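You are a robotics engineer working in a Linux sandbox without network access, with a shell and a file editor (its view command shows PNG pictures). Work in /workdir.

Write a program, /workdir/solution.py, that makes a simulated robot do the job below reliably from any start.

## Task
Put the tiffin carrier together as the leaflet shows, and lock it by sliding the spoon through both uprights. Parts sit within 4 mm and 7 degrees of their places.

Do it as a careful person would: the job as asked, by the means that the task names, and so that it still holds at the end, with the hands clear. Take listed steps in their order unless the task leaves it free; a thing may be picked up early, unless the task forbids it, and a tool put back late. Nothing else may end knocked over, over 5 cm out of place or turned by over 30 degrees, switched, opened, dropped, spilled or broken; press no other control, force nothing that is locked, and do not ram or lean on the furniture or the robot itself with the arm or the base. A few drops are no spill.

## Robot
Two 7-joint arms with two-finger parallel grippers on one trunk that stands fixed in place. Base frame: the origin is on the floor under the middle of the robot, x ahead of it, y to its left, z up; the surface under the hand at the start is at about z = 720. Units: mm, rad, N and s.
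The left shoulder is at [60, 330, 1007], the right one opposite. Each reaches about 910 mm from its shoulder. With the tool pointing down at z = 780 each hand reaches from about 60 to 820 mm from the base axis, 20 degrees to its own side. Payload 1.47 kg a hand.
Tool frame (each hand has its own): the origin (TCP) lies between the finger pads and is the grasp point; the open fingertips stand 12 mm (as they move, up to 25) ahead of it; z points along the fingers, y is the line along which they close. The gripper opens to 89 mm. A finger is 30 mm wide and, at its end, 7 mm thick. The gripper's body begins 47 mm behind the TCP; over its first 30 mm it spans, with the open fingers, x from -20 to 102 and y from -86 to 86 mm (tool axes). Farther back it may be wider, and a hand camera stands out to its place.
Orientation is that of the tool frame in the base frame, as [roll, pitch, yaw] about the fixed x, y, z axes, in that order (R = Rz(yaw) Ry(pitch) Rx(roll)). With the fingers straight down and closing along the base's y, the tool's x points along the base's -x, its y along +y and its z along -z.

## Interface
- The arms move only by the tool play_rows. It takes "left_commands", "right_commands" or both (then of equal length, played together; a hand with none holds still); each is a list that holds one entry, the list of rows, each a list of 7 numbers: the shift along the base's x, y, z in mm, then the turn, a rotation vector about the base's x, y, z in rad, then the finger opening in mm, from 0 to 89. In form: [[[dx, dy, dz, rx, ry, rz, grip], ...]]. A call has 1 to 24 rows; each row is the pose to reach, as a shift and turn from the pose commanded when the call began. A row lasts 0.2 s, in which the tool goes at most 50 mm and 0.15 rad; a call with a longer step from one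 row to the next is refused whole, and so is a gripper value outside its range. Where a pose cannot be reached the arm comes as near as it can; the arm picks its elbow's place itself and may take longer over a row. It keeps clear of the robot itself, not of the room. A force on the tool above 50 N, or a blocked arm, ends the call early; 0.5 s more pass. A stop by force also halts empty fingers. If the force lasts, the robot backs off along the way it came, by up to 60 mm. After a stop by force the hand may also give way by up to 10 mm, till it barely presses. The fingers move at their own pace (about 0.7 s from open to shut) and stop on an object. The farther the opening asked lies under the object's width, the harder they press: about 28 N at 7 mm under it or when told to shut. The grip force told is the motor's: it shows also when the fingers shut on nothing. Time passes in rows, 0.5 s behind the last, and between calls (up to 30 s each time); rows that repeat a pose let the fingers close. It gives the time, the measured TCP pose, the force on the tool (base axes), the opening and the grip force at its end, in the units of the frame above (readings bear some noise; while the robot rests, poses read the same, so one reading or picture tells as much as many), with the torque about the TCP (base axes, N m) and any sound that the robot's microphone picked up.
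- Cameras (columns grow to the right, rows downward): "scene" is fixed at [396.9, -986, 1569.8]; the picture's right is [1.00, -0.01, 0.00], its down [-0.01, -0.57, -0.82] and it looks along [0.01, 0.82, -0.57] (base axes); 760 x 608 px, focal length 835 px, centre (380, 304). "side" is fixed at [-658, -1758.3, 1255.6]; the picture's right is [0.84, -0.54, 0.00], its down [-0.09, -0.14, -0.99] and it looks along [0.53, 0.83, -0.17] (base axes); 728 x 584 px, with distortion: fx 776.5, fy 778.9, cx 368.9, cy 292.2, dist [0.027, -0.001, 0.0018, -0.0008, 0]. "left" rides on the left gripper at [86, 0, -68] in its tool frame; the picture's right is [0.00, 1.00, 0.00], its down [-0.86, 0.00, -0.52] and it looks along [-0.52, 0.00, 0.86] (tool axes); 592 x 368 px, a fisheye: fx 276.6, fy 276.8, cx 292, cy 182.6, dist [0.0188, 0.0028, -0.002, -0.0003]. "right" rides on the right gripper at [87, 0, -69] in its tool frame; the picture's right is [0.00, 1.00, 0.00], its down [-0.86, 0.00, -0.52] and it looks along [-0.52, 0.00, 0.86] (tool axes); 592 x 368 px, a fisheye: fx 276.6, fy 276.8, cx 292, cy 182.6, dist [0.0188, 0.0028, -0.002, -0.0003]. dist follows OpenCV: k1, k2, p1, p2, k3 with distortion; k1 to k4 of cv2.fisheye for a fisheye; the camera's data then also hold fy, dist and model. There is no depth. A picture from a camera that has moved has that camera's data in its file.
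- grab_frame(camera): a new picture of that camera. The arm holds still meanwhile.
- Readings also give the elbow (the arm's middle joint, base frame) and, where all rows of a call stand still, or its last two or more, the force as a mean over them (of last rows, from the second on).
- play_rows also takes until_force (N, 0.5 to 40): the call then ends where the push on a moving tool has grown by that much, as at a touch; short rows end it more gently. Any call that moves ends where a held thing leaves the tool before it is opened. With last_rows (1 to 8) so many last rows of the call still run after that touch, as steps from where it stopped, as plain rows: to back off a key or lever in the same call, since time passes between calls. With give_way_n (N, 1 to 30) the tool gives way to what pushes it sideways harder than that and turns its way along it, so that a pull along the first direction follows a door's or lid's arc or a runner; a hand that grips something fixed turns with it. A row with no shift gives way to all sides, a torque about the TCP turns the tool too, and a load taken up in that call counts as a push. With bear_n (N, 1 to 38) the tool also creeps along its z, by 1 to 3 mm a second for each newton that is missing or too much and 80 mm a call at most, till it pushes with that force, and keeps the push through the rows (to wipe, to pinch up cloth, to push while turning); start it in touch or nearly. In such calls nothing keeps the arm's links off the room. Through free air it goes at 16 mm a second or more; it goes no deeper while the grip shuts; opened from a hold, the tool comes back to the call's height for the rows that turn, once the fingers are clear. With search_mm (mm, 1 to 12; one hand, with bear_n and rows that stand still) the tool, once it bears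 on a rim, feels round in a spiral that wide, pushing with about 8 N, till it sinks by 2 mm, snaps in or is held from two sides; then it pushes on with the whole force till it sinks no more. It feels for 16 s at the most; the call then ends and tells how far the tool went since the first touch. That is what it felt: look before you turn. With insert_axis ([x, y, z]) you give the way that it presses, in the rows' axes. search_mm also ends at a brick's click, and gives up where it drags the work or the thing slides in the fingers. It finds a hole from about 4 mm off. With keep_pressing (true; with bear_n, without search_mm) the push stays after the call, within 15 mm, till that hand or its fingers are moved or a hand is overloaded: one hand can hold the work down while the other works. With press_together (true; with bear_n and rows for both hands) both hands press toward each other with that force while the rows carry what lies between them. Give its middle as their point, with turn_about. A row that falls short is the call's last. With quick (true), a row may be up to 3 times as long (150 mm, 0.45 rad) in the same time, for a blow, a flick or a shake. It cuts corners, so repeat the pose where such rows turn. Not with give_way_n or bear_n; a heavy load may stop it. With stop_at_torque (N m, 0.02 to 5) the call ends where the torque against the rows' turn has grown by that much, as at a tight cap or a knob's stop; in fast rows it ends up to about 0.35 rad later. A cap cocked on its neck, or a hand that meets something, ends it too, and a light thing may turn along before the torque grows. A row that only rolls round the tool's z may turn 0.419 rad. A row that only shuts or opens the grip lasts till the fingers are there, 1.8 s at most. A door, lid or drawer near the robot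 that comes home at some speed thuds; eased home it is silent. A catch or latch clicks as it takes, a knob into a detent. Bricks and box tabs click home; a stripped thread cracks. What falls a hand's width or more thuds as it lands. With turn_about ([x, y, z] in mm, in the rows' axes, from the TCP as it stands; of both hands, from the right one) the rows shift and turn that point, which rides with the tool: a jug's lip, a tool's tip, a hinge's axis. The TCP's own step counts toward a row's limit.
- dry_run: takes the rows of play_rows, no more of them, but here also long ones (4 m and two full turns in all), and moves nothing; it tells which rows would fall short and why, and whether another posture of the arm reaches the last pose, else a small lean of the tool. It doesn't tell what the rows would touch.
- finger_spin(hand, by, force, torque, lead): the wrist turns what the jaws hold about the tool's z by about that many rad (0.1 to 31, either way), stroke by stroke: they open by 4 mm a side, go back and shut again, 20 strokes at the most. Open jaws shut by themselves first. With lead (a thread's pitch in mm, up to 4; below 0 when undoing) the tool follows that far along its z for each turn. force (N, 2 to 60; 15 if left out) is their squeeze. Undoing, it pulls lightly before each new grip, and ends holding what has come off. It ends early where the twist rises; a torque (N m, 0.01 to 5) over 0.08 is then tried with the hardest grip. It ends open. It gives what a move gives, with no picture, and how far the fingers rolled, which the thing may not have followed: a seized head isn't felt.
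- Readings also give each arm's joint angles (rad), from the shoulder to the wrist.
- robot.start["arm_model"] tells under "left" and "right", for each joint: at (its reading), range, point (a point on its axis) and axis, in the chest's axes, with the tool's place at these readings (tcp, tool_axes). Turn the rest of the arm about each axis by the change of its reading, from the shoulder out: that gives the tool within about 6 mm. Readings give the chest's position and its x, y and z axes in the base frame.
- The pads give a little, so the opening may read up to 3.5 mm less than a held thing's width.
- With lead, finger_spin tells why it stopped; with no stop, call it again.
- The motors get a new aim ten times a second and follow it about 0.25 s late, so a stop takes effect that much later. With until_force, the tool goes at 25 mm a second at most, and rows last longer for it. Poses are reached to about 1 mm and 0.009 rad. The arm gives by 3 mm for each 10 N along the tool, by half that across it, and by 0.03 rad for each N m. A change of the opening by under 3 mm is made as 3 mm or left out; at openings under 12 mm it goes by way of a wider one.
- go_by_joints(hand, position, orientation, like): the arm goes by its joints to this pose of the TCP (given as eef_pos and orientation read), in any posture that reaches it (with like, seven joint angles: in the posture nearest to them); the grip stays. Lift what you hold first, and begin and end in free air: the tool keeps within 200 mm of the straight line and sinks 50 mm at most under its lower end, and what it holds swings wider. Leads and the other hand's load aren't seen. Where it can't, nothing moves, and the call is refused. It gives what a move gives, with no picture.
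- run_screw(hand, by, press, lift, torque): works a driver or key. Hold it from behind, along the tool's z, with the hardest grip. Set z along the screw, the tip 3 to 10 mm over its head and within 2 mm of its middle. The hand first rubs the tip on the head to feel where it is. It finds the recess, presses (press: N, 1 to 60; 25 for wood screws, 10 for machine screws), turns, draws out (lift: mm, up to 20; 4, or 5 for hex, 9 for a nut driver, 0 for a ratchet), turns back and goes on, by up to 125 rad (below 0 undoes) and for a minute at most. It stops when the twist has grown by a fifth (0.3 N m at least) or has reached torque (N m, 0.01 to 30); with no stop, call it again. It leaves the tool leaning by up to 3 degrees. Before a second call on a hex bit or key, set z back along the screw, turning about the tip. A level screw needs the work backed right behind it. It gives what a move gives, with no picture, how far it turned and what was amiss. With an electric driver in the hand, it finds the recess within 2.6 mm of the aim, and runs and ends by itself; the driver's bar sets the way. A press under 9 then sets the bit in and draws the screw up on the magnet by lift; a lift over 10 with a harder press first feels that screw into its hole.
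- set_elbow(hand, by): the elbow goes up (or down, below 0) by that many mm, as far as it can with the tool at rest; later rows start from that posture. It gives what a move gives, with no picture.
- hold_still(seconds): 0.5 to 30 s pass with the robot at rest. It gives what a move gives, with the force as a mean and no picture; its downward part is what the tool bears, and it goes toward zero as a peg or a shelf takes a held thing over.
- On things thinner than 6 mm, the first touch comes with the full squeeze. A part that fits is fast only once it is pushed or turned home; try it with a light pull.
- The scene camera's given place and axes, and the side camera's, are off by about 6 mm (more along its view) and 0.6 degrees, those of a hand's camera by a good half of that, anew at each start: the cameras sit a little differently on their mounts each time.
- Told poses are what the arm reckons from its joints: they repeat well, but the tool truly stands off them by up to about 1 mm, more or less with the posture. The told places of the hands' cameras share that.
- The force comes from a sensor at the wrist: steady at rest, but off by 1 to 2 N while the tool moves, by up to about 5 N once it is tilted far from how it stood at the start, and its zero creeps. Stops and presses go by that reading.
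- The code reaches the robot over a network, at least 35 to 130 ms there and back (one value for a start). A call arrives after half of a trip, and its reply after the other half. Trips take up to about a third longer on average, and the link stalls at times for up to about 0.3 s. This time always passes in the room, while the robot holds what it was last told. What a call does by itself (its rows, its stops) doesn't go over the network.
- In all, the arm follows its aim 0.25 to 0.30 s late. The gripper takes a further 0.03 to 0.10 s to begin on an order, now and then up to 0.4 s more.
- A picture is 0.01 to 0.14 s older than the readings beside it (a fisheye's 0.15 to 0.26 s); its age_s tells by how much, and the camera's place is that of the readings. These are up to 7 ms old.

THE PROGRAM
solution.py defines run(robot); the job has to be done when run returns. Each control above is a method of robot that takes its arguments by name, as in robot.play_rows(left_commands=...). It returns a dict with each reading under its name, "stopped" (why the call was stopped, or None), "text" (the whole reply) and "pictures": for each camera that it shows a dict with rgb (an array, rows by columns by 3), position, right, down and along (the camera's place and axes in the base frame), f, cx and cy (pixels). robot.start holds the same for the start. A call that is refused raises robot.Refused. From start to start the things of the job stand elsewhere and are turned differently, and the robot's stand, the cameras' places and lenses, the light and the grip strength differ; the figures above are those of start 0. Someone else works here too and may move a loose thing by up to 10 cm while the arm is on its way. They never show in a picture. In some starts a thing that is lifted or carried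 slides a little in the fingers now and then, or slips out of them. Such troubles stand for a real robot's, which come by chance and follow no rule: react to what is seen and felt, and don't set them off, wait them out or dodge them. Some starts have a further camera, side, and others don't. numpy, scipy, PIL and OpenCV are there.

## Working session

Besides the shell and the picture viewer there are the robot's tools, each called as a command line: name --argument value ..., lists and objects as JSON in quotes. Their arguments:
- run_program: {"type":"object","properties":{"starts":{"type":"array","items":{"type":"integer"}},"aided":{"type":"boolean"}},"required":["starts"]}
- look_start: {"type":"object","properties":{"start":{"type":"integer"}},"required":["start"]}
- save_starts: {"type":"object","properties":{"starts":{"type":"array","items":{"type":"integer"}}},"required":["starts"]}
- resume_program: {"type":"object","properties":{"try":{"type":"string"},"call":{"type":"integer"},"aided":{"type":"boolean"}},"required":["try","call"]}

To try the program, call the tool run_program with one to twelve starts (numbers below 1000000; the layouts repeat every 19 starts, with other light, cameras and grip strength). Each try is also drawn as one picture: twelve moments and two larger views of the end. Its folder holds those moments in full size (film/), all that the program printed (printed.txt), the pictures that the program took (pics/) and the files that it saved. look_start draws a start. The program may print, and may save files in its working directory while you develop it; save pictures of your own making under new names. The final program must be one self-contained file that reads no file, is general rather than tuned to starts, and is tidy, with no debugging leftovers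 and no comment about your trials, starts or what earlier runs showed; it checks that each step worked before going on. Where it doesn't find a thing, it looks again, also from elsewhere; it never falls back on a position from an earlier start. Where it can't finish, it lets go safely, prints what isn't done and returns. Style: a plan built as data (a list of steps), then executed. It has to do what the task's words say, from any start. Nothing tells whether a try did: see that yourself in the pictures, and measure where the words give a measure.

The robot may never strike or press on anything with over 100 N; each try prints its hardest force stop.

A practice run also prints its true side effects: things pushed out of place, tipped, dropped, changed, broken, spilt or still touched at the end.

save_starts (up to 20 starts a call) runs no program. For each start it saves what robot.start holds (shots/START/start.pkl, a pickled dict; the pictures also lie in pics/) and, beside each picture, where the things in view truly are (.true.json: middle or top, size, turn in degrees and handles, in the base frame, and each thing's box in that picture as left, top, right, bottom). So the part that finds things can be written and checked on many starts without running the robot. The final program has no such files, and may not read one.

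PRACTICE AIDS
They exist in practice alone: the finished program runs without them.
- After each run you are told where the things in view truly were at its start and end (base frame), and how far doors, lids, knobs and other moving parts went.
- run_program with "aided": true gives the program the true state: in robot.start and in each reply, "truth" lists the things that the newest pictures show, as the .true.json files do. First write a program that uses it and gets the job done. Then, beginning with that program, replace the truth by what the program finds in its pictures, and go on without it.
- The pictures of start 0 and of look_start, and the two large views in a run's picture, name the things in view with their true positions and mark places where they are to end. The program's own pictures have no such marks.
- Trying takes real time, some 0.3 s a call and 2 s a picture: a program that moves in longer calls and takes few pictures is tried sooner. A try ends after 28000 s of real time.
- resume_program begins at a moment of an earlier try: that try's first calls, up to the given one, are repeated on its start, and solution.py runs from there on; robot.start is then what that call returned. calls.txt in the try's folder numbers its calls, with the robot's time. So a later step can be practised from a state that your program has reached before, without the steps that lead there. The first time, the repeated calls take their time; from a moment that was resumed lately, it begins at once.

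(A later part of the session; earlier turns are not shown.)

```bash
cd /workdir; cat src/a_geometry.py src/b_vision.py
```

```text
"""Assemble a three-tier tiffin carrier and lock it with its spoon.

PLAN lists the leaflet's steps. Every part is found by fitting an edge model of
it to pictures of the hand cameras, which calibrate themselves on the fingers and
the parts. One arm works at a time. A part's pose in the fingers is measured anew
at each stage of its way, and each step is checked before the next one begins.

Units are mm, rad and N. A pose is a 4 x 4 matrix.
"""
import itertools
from dataclasses import dataclass, replace

import cv2
import numpy as np
from numpy.linalg import inv, norm
from scipy.spatial import Delaunay
from scipy.spatial.transform import Rotation

TABLE = 720.0                           # height of the table top
UP = np.array([0.0, 0.0, 1.0])


class Setback(Exception):
    """Something went otherwise than planned; the step may be tried again."""


class Stuck(Exception):
    """The job cannot be finished."""


# ---------------------------------------------------------------- geometry

def cheapest(options):
    """The (cost, choice) that costs least."""
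    return min(options, key=lambda option: option[0], default=(np.inf, None))


def affordable(options, count):
    """So many of the (cost, ...) that cost least, without those that are impossible."""
    return sorted((option for option in options if option[0] < np.inf), key=lambda option: option[0])[:count]


def unit(v):
    return v / (norm(v, axis=-1, keepdims=True) + 1e-12)


def wrap(angle, period=2 * np.pi):
    return (angle + period / 2) % period - period / 2


def pose(shift=(0, 0, 0), turn=(0, 0, 0)):
    T = np.eye(4)
    T[:3, :3] = Rotation.from_rotvec(turn).as_matrix()
    T[:3, 3] = shift
    return T


def level(position, yaw=0.0):
    return pose(position, (0, 0, yaw))


def pointing_down(position, yaw, lean=0.0):
    """Tool pose with the camera's side toward yaw; lean tips the fingers toward that side."""
    return level(position, yaw) @ rolled(np.pi) @ pose(turn=(0, lean, 0))


def apply(T, points):
    return points @ T[:3, :3].T + T[:3, 3]


def rotvec(R):
    return Rotation.from_matrix(R[:3, :3]).as_rotvec()


def yaw_of(T):
    return np.arctan2(T[1, 0], T[0, 0])


def tilt_of(T):
    return np.arccos(np.clip(T[2, 2], -1, 1))


def slant_of(tool):
    """How far a tool is from pointing down."""
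    return np.pi - tilt_of(tool)


def rolled(angle):
    return pose(turn=(angle, 0, 0))


def heading(position, along):
    """The pose with its x in this direction and its y level."""
    return level(position, np.arctan2(along[1], along[0])) @ pose(turn=(0, -np.arcsin(unit(along)[2]), 0))


def drawn_back(tool, distance):
    return tool @ pose(-distance * UP)


def raised(T, height):
    return pose(height * UP) @ T


def at_height(T, z):
    return raised(T, z - T[2, 3])


def gap(A, B):
    return norm(A[:3, 3] - B[:3, 3])


def around(T, reach=130):
    """A region of the table: x0, x1, y0, y1."""
    return T[0, 3] - reach, T[0, 3] + reach, T[1, 3] - reach, T[1, 3] + reach


def inside(region, T):
    return region[0] < T[0, 3] < region[1] and region[2] < T[1, 3] < region[3]


def nudged(T, step):
    """T shifted by step[:3] and turned about its own origin by step[3:], in base axes."""
    out = pose(T[:3, 3] + step[:3], step[3:])
    out[:3, :3] = out[:3, :3] @ T[:3, :3]
    return out


def difference(A, B):
    """The step that nudges B onto A."""
    return np.r_[A[:3, 3] - B[:3, 3], rotvec(A[:3, :3] @ B[:3, :3].T)]


# ---------------------------------------------------------------- edge models

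class Shape:
    """A thing's edges, as sample points, and the simple solids that hide what lies behind it.

    A sample has a point, a tangent and either the normals of the two faces that meet
    there or, on a round body, the radius by which the outline stands off the point.
    Samples come in groups, each of which has to be confirmed for a fit to convince.
    """

    def __init__(self, spacing=2.0):
        self.spacing = spacing
        self.group = 0
        self.samples = np.zeros((0, 14))
        self.solids = np.zeros((0, 9))

    def add(self, points, tangents, face_a=0, face_b=0, radius=0):
        rows = np.zeros((len(points), 14))
        rows[:, 0:3], rows[:, 3:6], rows[:, 6:9], rows[:, 9:12] = points, tangents, face_a, face_b
        rows[:, 12], rows[:, 13] = radius, self.group
        self.samples = np.vstack([self.samples, rows])

    def line(self, a, b, face_a=0, face_b=0, radius=0):
        a, b = np.array(a, float), np.array(b, float)
        count = max(1, int(norm(b - a) / self.spacing - 0.3))
        self.add(np.linspace(a, b, count + 2)[1:-1], unit(b - a), face_a, face_b, radius)

    def rod(self, a, b, radius):
        self.line(a, b, radius=radius)
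        self.line(a, b, radius=-radius)

    def ring(self, radius, z, facing=1, outward=1):
        angles = np.linspace(0, 2 * np.pi, int(12 + 1.6 * radius), endpoint=False)
        out = np.column_stack([np.cos(angles), np.sin(angles), 0 * angles])
        self.add(radius * out + z * UP, np.cross(UP, out), outward * out, facing * UP)

    def plate(self, corners, low, high, axes=(0, 1, 2), skip=(), hole=False):
        """The edges of both faces of a convex polygon that is extruded from low to high."""
        basis, corners = np.eye(3)[list(axes)], np.array(corners, float)
        for i, (a, b) in enumerate(zip(corners, np.roll(corners, -1, 0))):
            if i in skip:
                continue
            side = unit(np.array([b[1] - a[1], a[0] - b[0]]))
            side *= np.sign(side @ (a - corners.mean(0))) * (-1 if hole else 1)
            for h, facing in ((low, np.sign(low - high)), (high, np.sign(high - low))):
                self.line(np.r_[a, h] @ basis, np.r_[b, h] @ basis, np.r_[side, 0] @ basis, facing * basis[2])

    def slotted(self, outer, slot, low, high, axes=(0, 1, 2), skip=(3,)):
        """A strip with a slot in it; outer and slot are (start, end, half width)."""
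        for (a, b, w), hole in ((outer, False), (slot, True)):
            self.plate([(a, -w), (b, -w), (b, w), (a, w)], low, high, axes, () if hole else skip, hole)
        basis, (a, b, w) = np.eye(3)[list(axes)], outer
        for u0, u1, v0, v1 in ((a, slot[0], -w, w), (slot[1], b, -w, w), (a, b, slot[2], w), (a, b, -w, -slot[2])):
            self.box(np.array([u0, v0, low]) @ basis, np.array([u1, v1, high]) @ basis)

    def box(self, a, b, rounded=(0, 0, 0)):
        """A solid box, or a cylinder that is round across the two axes marked in rounded."""
        self.solids = np.vstack([self.solids, np.r_[np.minimum(a, b) + 0.15, np.maximum(a, b) - 0.15, rounded]])

    def drum(self, radius, low, high):
        self.box((-radius, -radius, low), (radius, radius, high), (1, 1, 0))

    def hides(self, points, eye):
        """Which points have one of the solids between them and the eye (own frame)."""
        hidden = np.zeros(len(points), bool)
        ray = eye - points
        ray[np.abs(ray) < 1e-9] = 1e-9
        low, high, rounded = self.solids[:, 0:3], self.solids[:, 3:6], self.solids[:, 6:9]
        near = np.flatnonzero(np.less(*self.crossing(points, ray, low.min(0), high.max(0))))
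        p, d = points[near, None], ray[near, None]
        enter, leave = self.crossing(p, d, low, high)
        p, d = (p - (low + high) / 2) * 2 * rounded / (high - low), d * 2 * rounded / (high - low)
        closest = np.clip(-(p * d).sum(-1) / ((d * d).sum(-1) + 1e-12), enter, np.maximum(enter, leave))
        hidden[near] = ((enter < leave) & (norm(p + closest[..., None] * d, axis=-1) < 1)).any(1)
        return hidden

    @staticmethod
    def crossing(start, ray, low, high):
        a, b = (low - start) / ray, (high - start) / ray
        return (np.maximum(np.minimum(a, b).max(-1), 0.4 / norm(ray, axis=-1)),
                np.minimum(np.maximum(a, b).min(-1), 1))

    def outline(self, eye):
        """Points, tangents, weights and groups of the edges that the eye sees (own frame)."""
        s = self.samples
        toward = unit(eye - s[:, 0:3])
        a, b = (s[:, 6:9] * toward).sum(1), (s[:, 9:12] * toward).sum(1)
        points = s[:, 0:3] + s[:, 12:13] * unit(np.cross(s[:, 3:6], toward))
        weights = np.where((s[:, 12] != 0) | (a * b < 0), 1.0, np.where(a > 0, 0.3, 0.0))
        shown = np.flatnonzero(weights)
        if len(self.solids):
            shown = shown[~self.hides(points[shown], eye)]
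        return points[shown], s[shown, 3:6], weights[shown], s[shown, 13].astype(int)

    def clearance(self, points):
        """How far the nearest of the points is from the solids (own frame)."""
        low, high, rounded = self.solids[:, 0:3], self.solids[:, 3:6], self.solids[:, 6:9]
        off, half = np.abs(points[:, None] - (low + high) / 2), (high - low) / 2
        flat = norm(np.maximum(off - half, 0) * (1 - rounded), axis=-1)
        radial = np.maximum(norm(off * rounded, axis=-1) - (half * rounded).max(1), 0)
        return np.hypot(flat, radial).min(initial=np.inf)

    def joined(self, other, shift):
        """This shape with the other one standing in it at that place."""
        s = Shape()
        s.samples = np.vstack([self.samples, other.samples + np.r_[shift, np.zeros(11)]])
        s.solids = np.vstack([self.solids, other.solids + np.r_[shift, shift, 0, 0, 0]])
        return s

    def bulk(self, spacing=12.0):
        """Points that fill the solids, for judging clearance."""
        clouds = []
        for solid in self.solids:
            low, high, rounded = solid[0:3], solid[3:6], solid[6:9]
            axes = [np.linspace(-1, 1, 2 + int(size / spacing)) for size in high - low]
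            cloud = np.stack(np.meshgrid(*axes), -1).reshape(-1, 3)
            cloud /= 1 + rounded * (np.maximum(norm(cloud * rounded, axis=1, keepdims=True), 1) - 1)
            clouds.append((low + high) / 2 + cloud * (high - low) / 2)
        return np.vstack(clouds)


# A part's origin is the middle of its foot; x runs through its slots, or toward the spoon's bowl.
UPRIGHT_TOP, BOWL_X, SPOON_TIP_X = 198.0, 71.7, -94.0


def frame_shape():
    s = Shape()
    s.ring(45.9, 3.4)
    s.ring(45.9, 0, facing=-1)
    s.drum(45.9, 0, 3.4)
    for k in (-1, 1):
        inner, outer, w = k * 58.2, k * 60.9, 7.85
        s.group = 0
        s.plate([(k * 47, -w), (inner, -w), (inner, w), (k * 47, w)], 0, 3.4, skip=(1, 3))
        s.box((k * 40, -w, 0), (inner, w, 3.4))
        s.group = 1
        s.slotted((2, 185.9, w), (172.3, 181.7, 5.3), inner, outer, (2, 1, 0), skip=(1, 3))
        s.plate([(185.9, -w), (197.9, -2.9), (197.9, 2.9), (185.9, w)], inner, outer, (2, 1, 0), skip=(3,))
        s.box((inner, -4, 185.9), (outer, 4, 197.9))
    return s


def tin_shape(height):
    s = Shape()
    s.ring(51.9, height)
    s.ring(49.85, height, outward=-1)
    s.ring(51.9, height - 3.5, facing=-1)
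    s.ring(51.9, 6.7, facing=-1)
    s.rod((0, 0, 6), (0, 0, height - 5), 51.9)
    s.drum(51.9, 6.7, height - 0.4)
    s.group = 1
    for k in (-1, 1):
        s.slotted((k * 52, k * 66, 12.4), (k * 55.9, k * 63.2, 9.65), height - 15.6, height - 9.3)
    return s


def lid_shape():
    s = Shape()
    s.ring(52.6, 8.6)
    s.ring(52.6, 7, facing=-1)
    s.drum(52.6, 7, 8.6)
    s.group = 1
    s.ring(10.5, 25)
    s.ring(8.5, 8.6, facing=-1)
    s.rod((0, 0, 17), (0, 0, 25), 10.5)
    s.drum(10.5, 16, 25)
    s.drum(8.5, 8.6, 16)
    return s


def handle_shape():
    s = Shape()
    angles = np.arange(24) * np.pi / 12
    out = np.column_stack([0 * angles, np.cos(angles), np.sin(angles)])
    s.rod((-36, 0, 65.1), (36, 0, 65.1), 7.8)
    s.box((-36, -7.5, 57.6), (36, 7.5, 72.6), (0, 1, 1))
    for k in (-1, 1):
        s.group = 0
        around, chamfer = np.cross((1, 0, 0), out), unit(out + (k, 0, 0))
        s.add(7.8 * out + (k * 35.9, 0, 65.1), around, out, chamfer)
        s.add(6.4 * out + (k * 37.5, 0, 65.1), around, chamfer, (k, 0, 0))
        for j in (-1, 1):
            s.rod((k * 45.9, j * 11.4, 22.6), (k * 45.9, j * 11.4, 37.9), 1.9)
            s.rod((k * 45.9, j * 11.4, 37.9), (k * 37.3, j * 4.5, 57.1), 1.9)
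        s.plate([(0, -14.1), (k * 48, -14.1), (k * 48, 14.1), (0, 14.1)], 20.6, 22.6, skip=(1, 3))
        s.box((0, -14.1, 20.6), (k * 48, 14.1, 22.6))
        s.plate([(0, -19.8), (19.5, -19.8), (19.5, 19.8), (0, 19.8)], k * 36.7, k * 39.1, (2, 1, 0), skip=(3,))
        s.box((k * 36.7, -19.8, 0), (k * 39.1, 19.8, 19.5))
        s.group = 1
        s.slotted((k * 48, k * 68, 14.1), (k * 55.9, k * 63.3, 9.6), 20.6, 22.6)
    return s


def spoon_shape():
    """The origin lies on the shaft's axis."""
    s = Shape()
    s.plate([(49, -3.9), (-86, -3.9), (-86, 3.9), (49, 3.9)], -1, 1, skip=(1, 3))
    s.box((-86, -3.9, -1), (52, 3.9, 1))
    s.box((BOWL_X - 19, -12, -4), (BOWL_X + 19, 12, 0), (1, 1, 0))
    s.group = 1
    angles = np.linspace(-2.7, 2.7, 50)
    c, n = np.cos(angles), np.sin(angles)
    s.add(np.column_stack([BOWL_X + 21 * c, 14.1 * n, 1 + 0 * c]),
          unit(np.column_stack([-21 * n, 14.1 * c, 0 * c])), radius=0.01)
    s.group, s.spacing = 0, 0.7
    for k in (-1, 1):
        s.line((-86, k * 3.9, 0.6), (SPOON_TIP_X, k * 2.2, 0.6), radius=0.01)
    s.spacing = 0.4
    s.line((SPOON_TIP_X, -2, 0.6), (SPOON_TIP_X, 2, 0.6), radius=0.01)
    return s


def spoon_profile_shape():
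    """The spoon as seen edge-on; the second group is the underside of its bowl."""
    s = Shape()
    for z in (-1, 1):
        s.line((-86, 0, z), (49, 0, z), radius=0.01)
    s.line((BOWL_X - 21, 0, 1), (BOWL_X + 21, 0, 1), radius=0.01)
    s.group = 1
    angles = np.linspace(-1, 1, 30)
    c, n = np.cos(angles), np.sin(angles)
    s.add(np.column_stack([BOWL_X + 21 * n, 0 * c, 1 - 5.6 * c]), unit(np.column_stack([21 * c, 0 * c, 5.6 * n])), radius=0.01)
    return s


def spoon_rest_shape():
    """Its solids, in the frame of the spoon that lies on it."""
    s = Shape()
    s.box((-70, -16, -25.6), (48, 16, -19))
    for x in (-70, 38):
        s.box((x, -16, -19), (x + 10, 16, -1))
    return s


def finger_tip(opening):
    """How far the fingertips stand ahead of the TCP."""
    return np.interp(opening, (0, 20, 50, 70, 89), (23.8, 24.8, 22.8, 18.7, 12.0))


def lowest_point(tool, opening):
    """Height of the fingers' lowest corner, from this opening down to a narrow one."""
    corners = [(x, y * (opening / 2 + 7), finger_tip(20)) for x in (-15, 15) for y in (-1, 1)]
    return apply(tool, np.array(corners))[:, 2].min()


def hand_shape(opening, whole=False):
    """The gripper's solids in the tool frame; if whole, with its wrist and camera."""
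    s, half, tip = Shape(), opening / 2, finger_tip(opening)
    for k in (-1, 1):
        s.box((-17, k * (half - 0.5), tip - 14), (16, k * (half + 8.5), tip))
        s.box((-17, k * (half - 0.5), tip - 48), (16, k * (half + 15), tip - 12))
        s.box((-17, k * min(half - 1, 12), -50), (17, k * (half + 24), tip - 36))
        s.box((-17, k * half, -62), (17, k * (half + 44), tip - 48))
    s.box((-26, -58, -80), (26, 58, -44))
    if whole:
        s.box((-31, -54, -115), (31, 54, -75))
        s.box((-14, -60, -175), (14, 60, -75))
        s.drum(43, -240, -100)
        s.box((-66, -22, -130), (-30, 22, -76))
        s.box((68, -18, -100), (104, 18, -47))
        s.box((40, -12, -150), (90, 12, -80))
    return s


def open_fingers_shape():
    """Straight outlines of the fully open fingers, as the hand's own camera sees them."""
    s = Shape(1.0)
    for k in (-1, 1):
        for a, b in (((-12, 45.5, 12.23), (11, 45.5, 12.23)), ((-16.58, 45.5, 10), (-16.58, 45.5, -18)),
                     ((14.82, 52.25, 9.7), (14.82, 52.25, -0.3)), ((14.82, 48, 10.68), (14.82, 52, 10.68))):
            s.line(np.multiply(a, (1, k, 1)), np.multiply(b, (1, k, 1)), radius=1e-6)
    return s


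# ---------------------------------------------------------------- pictures

class Camera:
    """A hand's fisheye camera at one pose of the tool."""

    def __init__(self, hand, tool):
        self.hand, self.tool = hand, tool
        self.own = [(hand_shape(hand.opening), tool)]           # what rides along and blocks the view
        self.load = [(hand.held.shape, tool @ hand.hold)] if hand.held else []

    @property
    def pose(self):
        return self.tool @ self.hand.mount

    def project(self, points):
        lens, T = self.hand.lens, self.pose
        p = (points - T[:3, 3]) @ T[:3, :3]
        r = np.hypot(p[..., 0], p[..., 1]) + 1e-9
        angle = np.minimum(np.arctan2(r, p[..., 2]), 1.5)
        scale = angle * np.polyval(np.r_[lens["dist"][::-1], 1], angle * angle) / r
        return p[..., :2] * scale[..., None] * (lens["f"], lens["fy"]) + (lens["cx"], lens["cy"])

    def sees(self, points, blockers=()):
        """Which points lie in the picture, with none of the blockers (shape, pose) before them."""
        lens, pixels = self.hand.lens, self.project(points)
        seen = ((pixels > 3) & (pixels < np.subtract(lens["rgb"].shape[1::-1], 4))).all(1)
        seen &= norm(pixels - (lens["cx"], lens["cy"]), axis=1) < 1.04 * lens["f"]
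        for shape, T in blockers:
            back = inv(T)
            seen[seen] = ~shape.hides(apply(back, points[seen]), apply(back, self.pose[:3, 3]))
        return seen


class View(Camera):
    """A picture, kept as brightness and two colour contrasts."""

    CHANNELS = np.array([[0.33, 0.34, 0.33], [0.9, 0, -0.9], [-0.5, 1, -0.5]])

    def __init__(self, hand, rgb):
        super().__init__(hand, hand.tool)
        self.rgb = rgb
        pixels = rgb[10:230:4, 60:-60:4].reshape(-1, 3)
        self.table_colour = np.median(pixels[pixels.sum(1) >= np.median(pixels.sum(1))], axis=0) + 1
        contrasts = (rgb * (165 / self.table_colour.mean())) @ self.CHANNELS.T
        self.image = cv2.GaussianBlur(contrasts.astype(np.float32), (0, 0), 0.7)

    def sample(self, pixels, how=cv2.INTER_LINEAR):
        return cv2.remap(self.image, pixels.astype(np.float32), None, how, borderMode=cv2.BORDER_REPLICATE)

    def nearest_edges(self, pixels, normals, reach):
        """Offset along each normal of the likeliest edge, and its strength from 0 to 1."""
        span = np.ceil(2.5 * reach + 1.5)
        steps = np.arange(-span, span + 0.1, 0.5)
        across = pixels[:, None] + steps[:, None] * normals[:, None]
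        along = (normals[:, ::-1] * (1, -1))[:, None]
        before, middle, after = (self.sample(across + k * along, cv2.INTER_CUBIC) for k in (-1.2, 0, 1.2))
        profile = (before + middle + after) / 3
        slope = norm(profile[:, 2:] - profile[:, :-2], axis=2)
        sideways = norm(after - before, axis=2)[:, 2:-2] / 2.4
        a, b, c, steps = slope[:, :-2], slope[:, 1:-1], slope[:, 2:], steps[2:-2]
        strength = ((b >= a) & (b > c)) * b * b / (b * b + 16 + 4 * sideways * sideways)
        best = np.arange(len(pixels)), (strength * np.exp(-0.5 * (steps / reach) ** 2)).argmax(1)
        a, b, c = a[best], b[best], c[best]
        return steps[best[1]] + np.clip(0.25 * (a - c) / (a - 2 * b + c - 1e-9), -0.25, 0.25), strength[best]


class Match:
    """A shape's visible edges at one pose, each paired with an edge of the picture."""

    def __init__(self, shape, T, view, reach, blockers):
        eye = view.pose[:3, 3]
        points, tangents, weights, groups = shape.outline(apply(inv(T), eye))
        points = apply(T, points)
        seen = view.sees(points, blockers)
        self.points, self.weights, self.groups = points[seen], weights[seen], groups[seen]
        self.offsets = self.trust = self.agreement = np.zeros(0)
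        self.slopes = np.zeros((0, 3))
        if not seen.any():
            return
        self.pixels = view.project(self.points)
        motion = np.stack([view.project(self.points + 0.01 * axis) - self.pixels for axis in np.eye(3)], 1) / 0.01
        along = np.einsum("nij,ni->nj", motion, tangents[seen] @ T[:3, :3].T)
        normals = unit(along[:, ::-1] * (1, -1))
        self.weights = self.weights * np.minimum(norm(along, axis=1), 1.5) / 1.5
        self.slopes = np.einsum("nij,nj->ni", motion, normals)
        self.offsets, strength = view.nearest_edges(self.pixels, normals, reach)
        self.trust = self.weights * strength / (1 + (self.offsets / (0.7 * reach)) ** 2)
        self.agreement = self.weights * strength * np.exp(-0.5 * (self.offsets / reach) ** 2)

    def jacobian(self, centre):
        """Pixels per shift of the points and per turn about centre."""
        return np.hstack([self.slopes, np.cross(self.points - centre, self.slopes)])


@dataclass
class Fit:
    pose: np.ndarray
    shown: np.ndarray                   # by group, how much of the edges is in view
    confirmed: np.ndarray               # and how much of that the pictures confirm

    @property
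    def seen(self):
        return self.shown.sum()

    @property
    def merit(self):
        """The confirmed share, ruled by the worse group; a hidden group counts as middling."""
        return 1 / np.mean((self.shown + 3) / (self.confirmed + 1.2)) if self.seen > 30 else 0.0

    @property
    def best_share(self):
        return (self.confirmed / (self.shown + 3)).max()


def rate(shape, T, views, blockers, reach=1.0):
    matches = [Match(shape, T, view, reach, blockers(view)) for view in views]
    weights, agreement, groups = (np.concatenate([getattr(m, name) for m in matches])
                                  for name in ("weights", "agreement", "groups"))
    return Fit(T, np.bincount(groups, weights, 2), np.bincount(groups, agreement, 2))


def fit(shape, start, views, blockers, spread, reaches=(3, 2, 1.5, 1, 1, 1), expected=None):
    """Move the shape onto the pictures' edges; spread says how far it may stray from the expected pose."""
    T, prior = start, np.diag(1 / np.square(spread))
    for reach in reaches:
        H, b = prior.copy(), prior @ difference(start if expected is None else expected, T)
        for view in views:
            match = Match(shape, T, view, reach, blockers(view))
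            J = match.jacobian(T[:3, 3])
            H += J.T @ (J * match.trust[:, None]) / reach ** 2
            b += J.T @ (match.trust * match.offsets) / reach ** 2
        T = nudged(T, np.linalg.solve(H, b))
    return rate(shape, T, views, blockers)


def promising(shape, poses, views, blockers, count, reach=3.0):
    return sorted(poses, key=lambda T: -rate(shape, T, views, blockers, reach).merit)[:count]


def best_of(fits):
    return max(fits, key=lambda f: f.merit, default=Fit(None, np.zeros(2), np.zeros(2)))


def fit_loosely(shape, guesses, views, blockers, count):
    """The best fit that starts from one of the most promising guesses."""
    return best_of(fit(shape, T, views, blockers, LOOSE, (5, 3, 2, 1.5, 1, 1, 1))
                   for T in promising(shape, guesses, views, blockers, count))


def calibrate(hand, views, landmarks, reaches):
    """Correct the hand's camera mount by its open fingers and by things that stand still.

    A landmark is (shape, pose, blockers); the thing's place and yaw are left free.
    """
    fingers, free = open_fingers_shape(), [0, 1, 5]
    prior = np.diag(1 / np.square([5, 5, 8, 0.007, 0.007, 0.007]))

    def mount_jacobian(match, view):
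        return -match.jacobian(view.pose[:3, 3]) @ np.kron(np.eye(2), view.pose[:3, :3])

    for reach in reaches:
        error = inv(hand.told_mount) @ hand.mount
        H, b = prior.copy(), -prior @ difference(error, np.eye(4))
        for view in views:
            match = Match(fingers, view.tool, view, reach, ())
            J, trust = mount_jacobian(match, view), match.trust / len(views) / reach ** 2
            H += J.T @ (J * trust[:, None])
            b += J.T @ (trust * match.offsets)
        for shape, T, blockers in landmarks:
            T = fit(shape, T, views, blockers, ON_TABLE, (2, reach)).pose
            joint_H, joint_b = np.diag([0] * 6 + [0.01, 0.01, 10]), np.zeros(9)
            for view in views:
                match = Match(shape, T, view, reach, blockers(view))
                J = np.hstack([mount_jacobian(match, view), match.jacobian(T[:3, 3])[:, free]])
                joint_H += 0.1 * J.T @ (J * match.trust[:, None])
                joint_b += 0.1 * J.T @ (match.trust * match.offsets)
            coupling = joint_H[:6, 6:] @ inv(joint_H[6:, 6:])
            H += joint_H[:6, :6] - coupling @ joint_H[6:, :6]
            b += joint_b[:6] - coupling @ joint_b[6:]
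        step = np.linalg.solve(H, b)
        hand.mount = hand.mount @ pose(step[:3], step[3:])


ON_TABLE = (8, 8, 0.02, 1e-4, 1e-4, 0.15)           # spreads for fit
PERCHED = (6, 6, 1, 0.03, 0.03, 0.05)
SHIFTED = (3, 3, 3, 0.001, 0.001, 0.001)
SNUG = (0.3, 0.3, 0.3, 0.006, 0.006, 0.006)
SLID = (1.2, 1.2, 1.2, 0.03, 0.03, 0.03)
LOOSE = (6, 6, 6, 0.12, 0.12, 0.15)
GRID, DIRECTIONS = 2.0, 12                          # cell size and edge directions of a search


def edge_maps(views, xs, ys, z):
    """For each edge direction, how much the views agree on an edge at each cell of a level plane."""
    cells = np.stack([*np.meshgrid(xs, ys), np.full((len(ys), len(xs)), z)], -1)
    total, count = np.zeros((DIRECTIONS, len(ys), len(xs)), np.float32), 0.5
    for view in views:
        coarse = cells[::4, ::4]
        rays = view.pose[:3, 3] - coarse
        usable = view.sees(coarse.reshape(-1, 3), view.own + view.load).reshape(coarse.shape[:2])
        usable = (usable * np.clip(4 * (unit(rays)[..., 2] - 0.4), 0, 1)).astype(np.float32)
        usable = cv2.resize(cv2.erode(usable, np.ones((3, 3))), cells.shape[1::-1])
        flat = view.sample(view.project(cells))
        gx, gy = (cv2.Sobel(flat, cv2.CV_32F, i, 1 - i, scale=0.125) for i in (1, 0))
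        xx, yy, xy = (gx * gx).sum(2), (gy * gy).sum(2), (gx * gy).sum(2)
        facing = np.arctan2(2 * xy, xx - yy) / 2
        strength = (xx + yy) / (xx + yy + 25)
        for k in range(DIRECTIONS):
            edge = cv2.dilate(strength * np.cos(facing - k * np.pi / DIRECTIONS) ** 12, np.ones((2, 2)))
            total[k] += usable * (cv2.GaussianBlur(edge, (0, 0), 0.7) - cv2.blur(edge, (13, 13)))
        count = count + usable
    return total / count


def plan_peaks(plan, yaws, views, region, count):
    """The level poses on the table, within region, at which the plan's edges show best in the views.

    plan lists groups (height above the table, marks), which all have to show. A mark is x, y and
    the angle of the edge's normal.
    """
    margin = int(max(norm(marks[:, :2], axis=1).max() for _, marks in plan) / GRID) + 2
    xs = np.arange(region[0] - margin * GRID, region[1] + margin * GRID, GRID)
    ys = np.arange(region[2] - margin * GRID, region[3] + margin * GRID, GRID)
    maps = {height: edge_maps(views, xs, ys, TABLE + height) for height in dict(plan)}
    rows, columns = len(ys) - 2 * margin, len(xs) - 2 * margin
    best, best_yaw = np.full((rows, columns), -np.inf, np.float32), np.zeros((rows, columns))
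    for yaw in yaws:
        total = 1
        for height, marks in plan:
            cells = np.rint(marks[:, :2] @ level((0, 0, 0), yaw)[:2, :2].T / GRID).astype(int) + margin
            bins = np.rint((marks[:, 2] + yaw) * DIRECTIONS / np.pi).astype(int) % DIRECTIONS
            shown = sum(maps[height][k, j:j + rows, i:i + columns] for (i, j), k in zip(cells, bins))
            total = total * np.maximum(shown / len(marks) + 0.01, 0)
        best_yaw[total > best] = yaw
        best = np.maximum(best, total)
    peaks = []
    for _ in range(count):
        j, i = np.unravel_index(best.argmax(), best.shape)
        peaks.append(level((xs[i + margin] - GRID / 2, ys[j + margin] - GRID / 2, TABLE), best_yaw[j, i]))
        best[max(j - 7, 0):j + 8, max(i - 7, 0):i + 8] = -np.inf
    return peaks


TINTS = {"steel": (-0.04, -0.10), "green": (-0.17, -0.05), "yellow": (0.08, 0.16), "red": (0.22, -0.02)}


def colour_at(points, views):
    """The tint, as log ratios red/green and green/blue against the table, that most of the points show."""
    shades = []
    for view in views:
        pixels = np.rint(view.project(points[view.sees(points, view.own + view.load)])).astype(int)
        shades.append(-np.diff(np.log((view.rgb[pixels[:, 1], pixels[:, 0]] + 4.0) / view.table_colour)))
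    shades = np.vstack(shades) - TINTS["steel"]
    votes = {name: np.sum((unit(shades) @ unit(np.subtract(tint, TINTS["steel"])) > 0.9)
                          & (norm(shades, axis=1) > 0.09)) for name, tint in TINTS.items()}
    name = max(votes, key=votes.get)
    return name if votes[name] > 0.2 * len(shades) else "steel"
```

```bash
cd /workdir; cat src/c_parts.py src/d_hand.py
```

```text
# ---------------------------------------------------------------- the parts

def oval(a, b=None, centre=0.0):
    b = b or a
    angles = np.linspace(0, 2 * np.pi, int(8 + a), endpoint=False)
    c, s = np.cos(angles), np.sin(angles)
    return np.column_stack([centre + a * c, b * s, np.arctan2(a * s, b * c)])


def sides(start, end, half_width, y=0.0):
    return np.array([(x, y + k * half_width, np.pi / 2) for x in np.arange(start + 2, end, 6.0) for k in (-1, 1)])


def ends(half_length, start, end):
    return np.array([(k * half_length, y, 0) for y in np.arange(start + 1, end, 3.0) for k in (-1, 1)])


@dataclass
class Lie:
    """A way in which a part rests on the table."""
    plan: list                          # the level edges that it shows, see plan_peaks
    height: float = 0.0                 # of the part's origin
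    roll: float = 0.0

    def at(self, T):
        """The part's pose over T, a level pose on the table."""
        return raised(T, self.height) @ rolled(self.roll)


@dataclass(eq=False)
class Grasp:
    """Tool poses in a part's frame."""
    closing: np.ndarray                 # as the fingers close
    carrying: np.ndarray                # once the part has settled between the pads
    cost: float
    opening: float                      # of the fingers on their way to it
    width: tuple                        # range of the opening when the part is held
    deeper: float = 0.0                 # how much deeper the fingers go, unless they touch the table before


def pinches(fingertips, opening, width, leans, tips=(0,)):
    """Grasps with the fingertips at this point. Leaning and tipping buy reach; the first lean is the best."""
    grasps = []
    for lean, tip in itertools.product(leans, tips):
        tool = drawn_back(pointing_down(np.add(fingertips, 15 * abs(np.sin(lean)) * UP), 0, lean), 24)
        grasps.append(Grasp(tool @ rolled(tip), tool, 12 * abs(lean - leans[0]) + 20 * abs(tip), opening, width))
    return grasps


def pickup(fingertips, cost, *how):
    """A grasp for a fallen part, with the fingertips at this pose."""
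    return Grasp(drawn_back(fingertips, 24), drawn_back(fingertips, 24), 30 + cost, *how)


@dataclass(eq=False)
class Part:
    name: str
    shape: Shape
    lies: list = ()                     # the first is how it is laid out
    round_plan: bool = False            # whether their level edges look the same at any yaw
    period: float = 2 * np.pi           # the turn after which the part looks the same; 0 for any turn
    grasps: list = ()
    pickups: list = ()
    colour: str = None
    colour_points: np.ndarray = None
    profile: Shape = None               # of a flat part, which looks the same from above and below
    pose: np.ndarray = None             # where it was last seen
    fallen: bool = False                # whether it may have turned over

    def __post_init__(self):
        self.bulk = self.shape.bulk()

    def lies_flat(self):
        return any(abs(self.pose[2, 3] - TABLE - lie.height) < 1.5 and abs(tilt_of(self.pose) - lie.roll) < 0.01
                   for lie in self.lies)

    def twins(self, T):
        """All poses at which the part would look as it does at T."""
        turns = np.arange(0, 2 * np.pi - 1e-6, self.period or np.pi / 6)
        return [T @ level((0, 0, 0), turn) for turn in turns]

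    def shift(self, A, B):
        """How far its points move at most between two poses."""
        return norm(apply(A, self.bulk) - apply(B, self.bulk), axis=1).max()


LEANS = (0, -0.2, 0.2, -0.35, 0.35)


def make_tin(name, height, colour):
    rim = oval(50.5)
    wall = np.array([(x, y, height - depth) for x, y in rim[:, :2] for depth in (20, 28)])
    grasps = [grasp for side in (-1, 1)
              for grasp in pinches((0, side * 51, max(height - 34, 12)), 36, (1.5, 12), LEANS, (0, -0.3, 0.3))]
    return Part(name, tin_shape(height), [Lie([(height, rim)])], True, np.pi, grasps, colour=colour, colour_points=wall)


def make_handle():
    upright = Lie([(22, sides(-68, 68, 14)), (22, ends(68, -14, 14)), (65, sides(-38, 38, 8))])
    on_side = Lie([(8, sides(-38, 38, 8, -63)), (32, sides(-68, 68, 1, -24.4)), (41, ends(38, -24, -5))], 24.05, 1.823)
    by_plate = [pickup(pose((67, -k * 9, 21.6)) @ rolled(k * np.pi / 2), 0, 32, (0.3, 5)) for k in (-1, 1)]
    return Part("handle", handle_shape(), [upright, on_side], False, np.pi,
                pinches((0, 0, 40), 44, (11, 19), LEANS), by_plate)


def make_spoon():
    outline = [sides(SPOON_TIP_X, 50, 4), oval(21, 14, BOWL_X)]
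    lies = [Lie([(height + 1, marks) for marks in outline], height) for height in (25.6, 2.5)]
    by_bowl = pinches((BOWL_X + 2, 0, -20), 46, (22, 31), (-0.15, -0.28, -0.42, 0))
    by_shaft = [pickup(pointing_down((x, 0, 1), yaw), abs(x + 30) / 10 + np.pi - yaw, 24, (4, 10), 14)
                for x in (-70, -50, -30, -10, 10, 30) for yaw in (0, np.pi)]
    return Part("spoon", spoon_shape(), lies, grasps=by_bowl, pickups=by_shaft, profile=spoon_profile_shape())


def make_parts():
    parts = [
        Part("frame", frame_shape(), [Lie([(3, oval(46))])], True, np.pi),
        make_tin("deep tin", 62, "green"),
        make_tin("medium tin", 52, "yellow"),
        make_tin("shallow tin", 42, "red"),
        Part("lid", lid_shape(), [Lie([(8, oval(52.6)), (22, oval(10.5))])], True, 0,
             pinches((0, 0, 10.5), 46, (16, 25), LEANS)),
        make_handle(),
        make_spoon(),
    ]
    return {part.name: part for part in parts}


def sightings(part, lie, views, region, count):
    """Poses in the region at which the part may be lying in this way."""
    yaws = [0.0] if part.round_plan else np.arange(0, 2 * np.pi if lie.roll else part.period, 0.04)
    return [lie.at(T) for T in plan_peaks(lie.plan, yaws, views, region, count)]


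def search_lying(part, lie, views, blockers, region):
    peaks = sightings(part, lie, views, region, 5)
    peaks = [T for T in peaks if not part.colour or colour_at(apply(T, part.colour_points), views) == part.colour]
    if part.round_plan and part.period:
        peaks = [best_yaw(part.shape, T, views, blockers) for T in peaks[:3]]
    return best_of(fit(part.shape, T, views, blockers, ON_TABLE) for T in promising(part.shape, peaks, views, blockers, 3, 2))


def best_yaw(shape, T, views, blockers):
    nearest = sorted((view for view in views if view.sees(T[None, :3, 3])[0]), key=lambda view: gap(view.pose, T))
    turns = [T @ level((0, 0, 0), yaw) for yaw in np.arange(0, np.pi, 0.06)]
    return promising(shape, turns, nearest[:3] or views, blockers, 1, 2)[0]


def search_leaning(part, views, blockers, region):
    """Fit a long part that lies with one end or both on something.

    In a single view it looks much as if it lay on the table; the other views tell how high its ends are.
    """
    lie, guesses = part.lies[-1], []
    for view in views:
        eye = view.pose[:3, 3]
        for T in promising(part.shape, sightings(part, lie, [view], region, 4), [view], blockers, 2):
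            tips = apply(T, np.array([(70, 0, 0), (-70, 0, 0)]))
            for lifts in itertools.product((0, 8, 17, 27, 42, 60, 80), repeat=2):
                head, tail = tips + (eye - tips) * np.array(lifts)[:, None] / (eye[2] - T[2, 3])
                guesses.append(heading(head, head - tail) @ pose((-70, 0, 0)) @ rolled(lie.roll))
    return fit_loosely(part.shape, guesses, views, blockers, 6)


# ---------------------------------------------------------------- the hands

LONGEST_REACH = 648.0                   # from the shoulder to the wrist
TRUNK_X = 185.0                         # a load stays ahead of this, clear of the trunk and the arms' columns


class Hand:
    """One arm: its readings, its camera's mount, its load and its moves."""

    def __init__(self, robot, name):
        self.robot, self.name = robot, name
        self.side = 1 if name == "left" else -1
        self.shoulder = np.add(robot.start["chest position"], robot.start["arm_model"][name]["point"][0])
        self.read(robot.start)
        self.aim, self.grip = self.tool, self.opening       # as last commanded
        self.held, self.hold = None, None                   # the load and its pose in the tool frame
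        self.grasp = None                                   # the one in use
        self.lens = robot.start["pictures"][name]
        axes = np.column_stack([self.lens[axis] for axis in ("right", "down", "along")])
        self.told_mount = self.mount = inv(self.tool) @ pose(self.lens["position"], rotvec(axes))
        self.rest = pointing_down((300, self.side * 540 + 20, 1060), -self.side * 1.4)

    def read(self, reply):
        turn = Rotation.from_euler("xyz", reply[self.name + "_orientation"]).as_rotvec()
        self.tool = pose(reply[self.name + "_eef_pos"], turn)
        self.opening = reply[self.name + "_grip_width"]
        self.roll = self.side * reply[self.name + "_joint angles"][6]

    @property
    def load(self):
        """The pose of what is held."""
        return self.tool @ self.hold

    @property
    def parked(self):
        return gap(self.aim, self.rest) < 20

    def picture(self):
        return View(self, self.robot.grab_frame(camera=self.name)["pictures"][self.name]["rgb"])

    def bearing(self, T):
        return np.arctan2(*(T[:2, 3] - self.shoulder[:2])[::-1])

    def over(self, T, roll):
        """The tool pointing down at T, with the wrist rolled that far from its middle."""
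        return pointing_down(T[:3, 3], self.bearing(T) + roll)

    def wrist(self, T):
        back = T[:3, 3] - 247 * T[:3, 2]
        out = back - self.shoulder
        return back - 76 * unit(out - (out @ T[:3, 2]) * T[:3, 2])

    def strain(self, T):
        """How awkward a tool pose is for this arm; infinite if out of reach. An empty hand plans with a margin."""
        reach = norm(self.wrist(T) - self.shoulder)
        if not 135 < reach < LONGEST_REACH - (0 if self.held else 2.5):
            return np.inf
        roll = abs(wrap(yaw_of(T) - self.bearing(T)))
        return (max(reach - 590, 0) / 30) ** 2 + (max(230 - reach, 0) / 40) ** 2 + (max(roll - 2.3, 0) / 0.4) ** 2

    def footprint(self, tools):
        """Points of the floor plan that the arm passes over at these tool poses."""
        joints = [(self.shoulder, self.wrist(T), T[:3, 3]) for T in tools]
        return np.vstack([np.linspace(a, b, 10)[:, :2] for chain in joints for a, b in zip(chain, chain[1:])])

    def route(self, waypoints, step, turn_step):
        """Tool poses along straight lines through the waypoints; the wrist rolls the way that is free."""
        here, roll, poses = self.aim, self.roll, []
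        for there in waypoints:
            yaws = np.array([yaw_of(here), yaw_of(there)])
            tilts = [rotvec(inv(pointing_down((0, 0, 0), yaw)) @ T) for yaw, T in zip(yaws, (here, there))]
            roll += wrap(yaws[0] - self.bearing(here) - roll)
            new_roll = roll + wrap(yaws[1] - self.bearing(there) - roll)
            if abs(new_roll) > np.pi and abs(wrap(yaws[1] - yaws[0])) + gap(here, there) / 300 > 0.6:
                new_roll = wrap(new_roll)
            turn = new_roll + self.bearing(there) - roll - self.bearing(here)
            count = int(max(1, np.ceil(gap(here, there) / step),
                            np.ceil((abs(turn) + norm(tilts[1] - tilts[0])) / turn_step)))
            for share in np.arange(1, count + 1) / count:
                position = here[:3, 3] + share * (there[:3, 3] - here[:3, 3])
                tilt = tilts[0] + share * (tilts[1] - tilts[0])
                poses.append(pointing_down(position, yaws[0] + share * turn) @ pose(turn=tilt))
            here, roll = there, new_roll
        return poses

    def commands(self, poses):
        rows, turn = [], np.zeros(3)
        for T in poses:
            step = difference(T, self.aim)
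            turn = min(step[3:], step[3:] - 2 * np.pi * unit(step[3:]), key=lambda option: norm(option - turn))
            rows.append([float(value) for value in (*step[:3], *turn, self.grip)])
        return {self.name + "_commands": [rows]}

    def can_follow(self, waypoints):
        try:
            reply = self.robot.dry_run(**self.commands(self.route(waypoints, 2000, 1.5)[:24]))
        except self.robot.Refused:
            return False
        return "would fall short" not in reply["text"]

    def play(self, poses, **options):
        """Play up to 24 rows. True if they ran to their end, False after a touch."""
        try:
            reply = self.robot.play_rows(**self.commands(poses), **options)
        except self.robot.Refused as reason:
            raise Setback(f"the {self.name} arm has refused a move ({reason})")
        self.read(reply)
        stop = reply["stopped"] or ""
        short = "out of reach" in reply["text"]
        if stop or short:
            self.aim = self.tool
        else:                           # take up any drift beyond the motors' own coarseness
            error, coarseness = difference(self.tool, poses[-1]), np.repeat([0.6, 0.005], 3)
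            self.aim = nudged(poses[-1], error - np.clip(error, -coarseness, coarseness))
        if self.held and ("left the tool" in stop or self.opening < self.grasp.width[0]):
            part, self.held = self.held, None
            part.pose, part.fallen = part.lies[0].at(level((*self.load[:2, 3], TABLE), yaw_of(self.load))), True
            raise Setback(f"the {part.name} has left the fingers")
        if short or (stop and "as was asked" not in stop):
            raise Setback(f"the {self.name} arm did not get there ({stop or 'out of reach'})")
        return not stop

    def follow(self, poses, touch=None):
        """Play these rows and come to rest. With touch (N), False if something was in the way."""
        poses, options = poses + poses[-1:], {"until_force": touch} if touch else {}
        return all(self.play(poses[i:i + 22], **options) for i in range(0, len(poses), 22))

    def go(self, T, step=None, touch=None):
        step = step or (5 if touch else 25)
        return self.follow(self.route([T], step, min(step / 150, 0.11)), touch)

    def feel_to(self, T, step=None, touch=6.0):
        """Move where the way should be free, stopping at the first touch."""
        if not self.go(T, step=step, touch=touch):
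            raise Setback(f"something is in the {self.name} hand's way")

    def aloft(self, T):
        """T at a height where the hand and its load clear everything on the table."""
        hanging = -apply(T @ self.hold, self.held.bulk)[:, 2].min() + T[2, 3] if self.held else 0
        return self.within_reach(at_height(T, max(T[2, 3], TABLE + max(280, UPRIGHT_TOP + 34 + hanging))))

    def within_reach(self, T):
        """T, drawn toward the shoulder if it is too far out, or pushed ahead if the load is too near the robot."""
        inward = np.r_[unit(self.shoulder[:2] - T[:2, 3]), 0]
        while norm(self.wrist(T) - self.shoulder) > LONGEST_REACH - 2 and norm(self.shoulder[:2] - T[:2, 3]) > 300:
            T = pose(2 * inward) @ T
        nearest = apply(T @ self.hold, self.held.bulk)[:, 0].min() if self.held else TRUNK_X
        return pose((max(TRUNK_X - nearest, 0), 0, 0)) @ T

    def travel(self, T):
        """Go up and across to above T."""
        pace = (35, 0.11) if self.held else (42, 0.14)
        self.follow([self.within_reach(row) for row in self.route([self.aloft(self.aim), self.aloft(T)], *pace)])

        self.grip = opening
        self.play([self.aim] * 2)

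    def take(self, part, T):
        """Close the fingers on the part, which is at T."""
        grasp = self.grasp
        self.set_grip(0)
        if not grasp.width[0] < self.opening < grasp.width[1]:
            raise Setback(f"the {self.name} fingers have not closed on the {part.name}")
        self.held, self.hold = part, inv(grasp.carrying) @ grasp.closing @ inv(self.tool) @ T

    def release(self):
        self.held = None
        if self.grasp and self.grip < self.grasp.opening:
            self.set_grip(self.grasp.opening)

    def force(self):
        return np.array(self.robot.hold_still(seconds=0.5)[self.name + "_wrist_force"])

    def park(self):
        if not self.parked:
            self.travel(self.rest)
```

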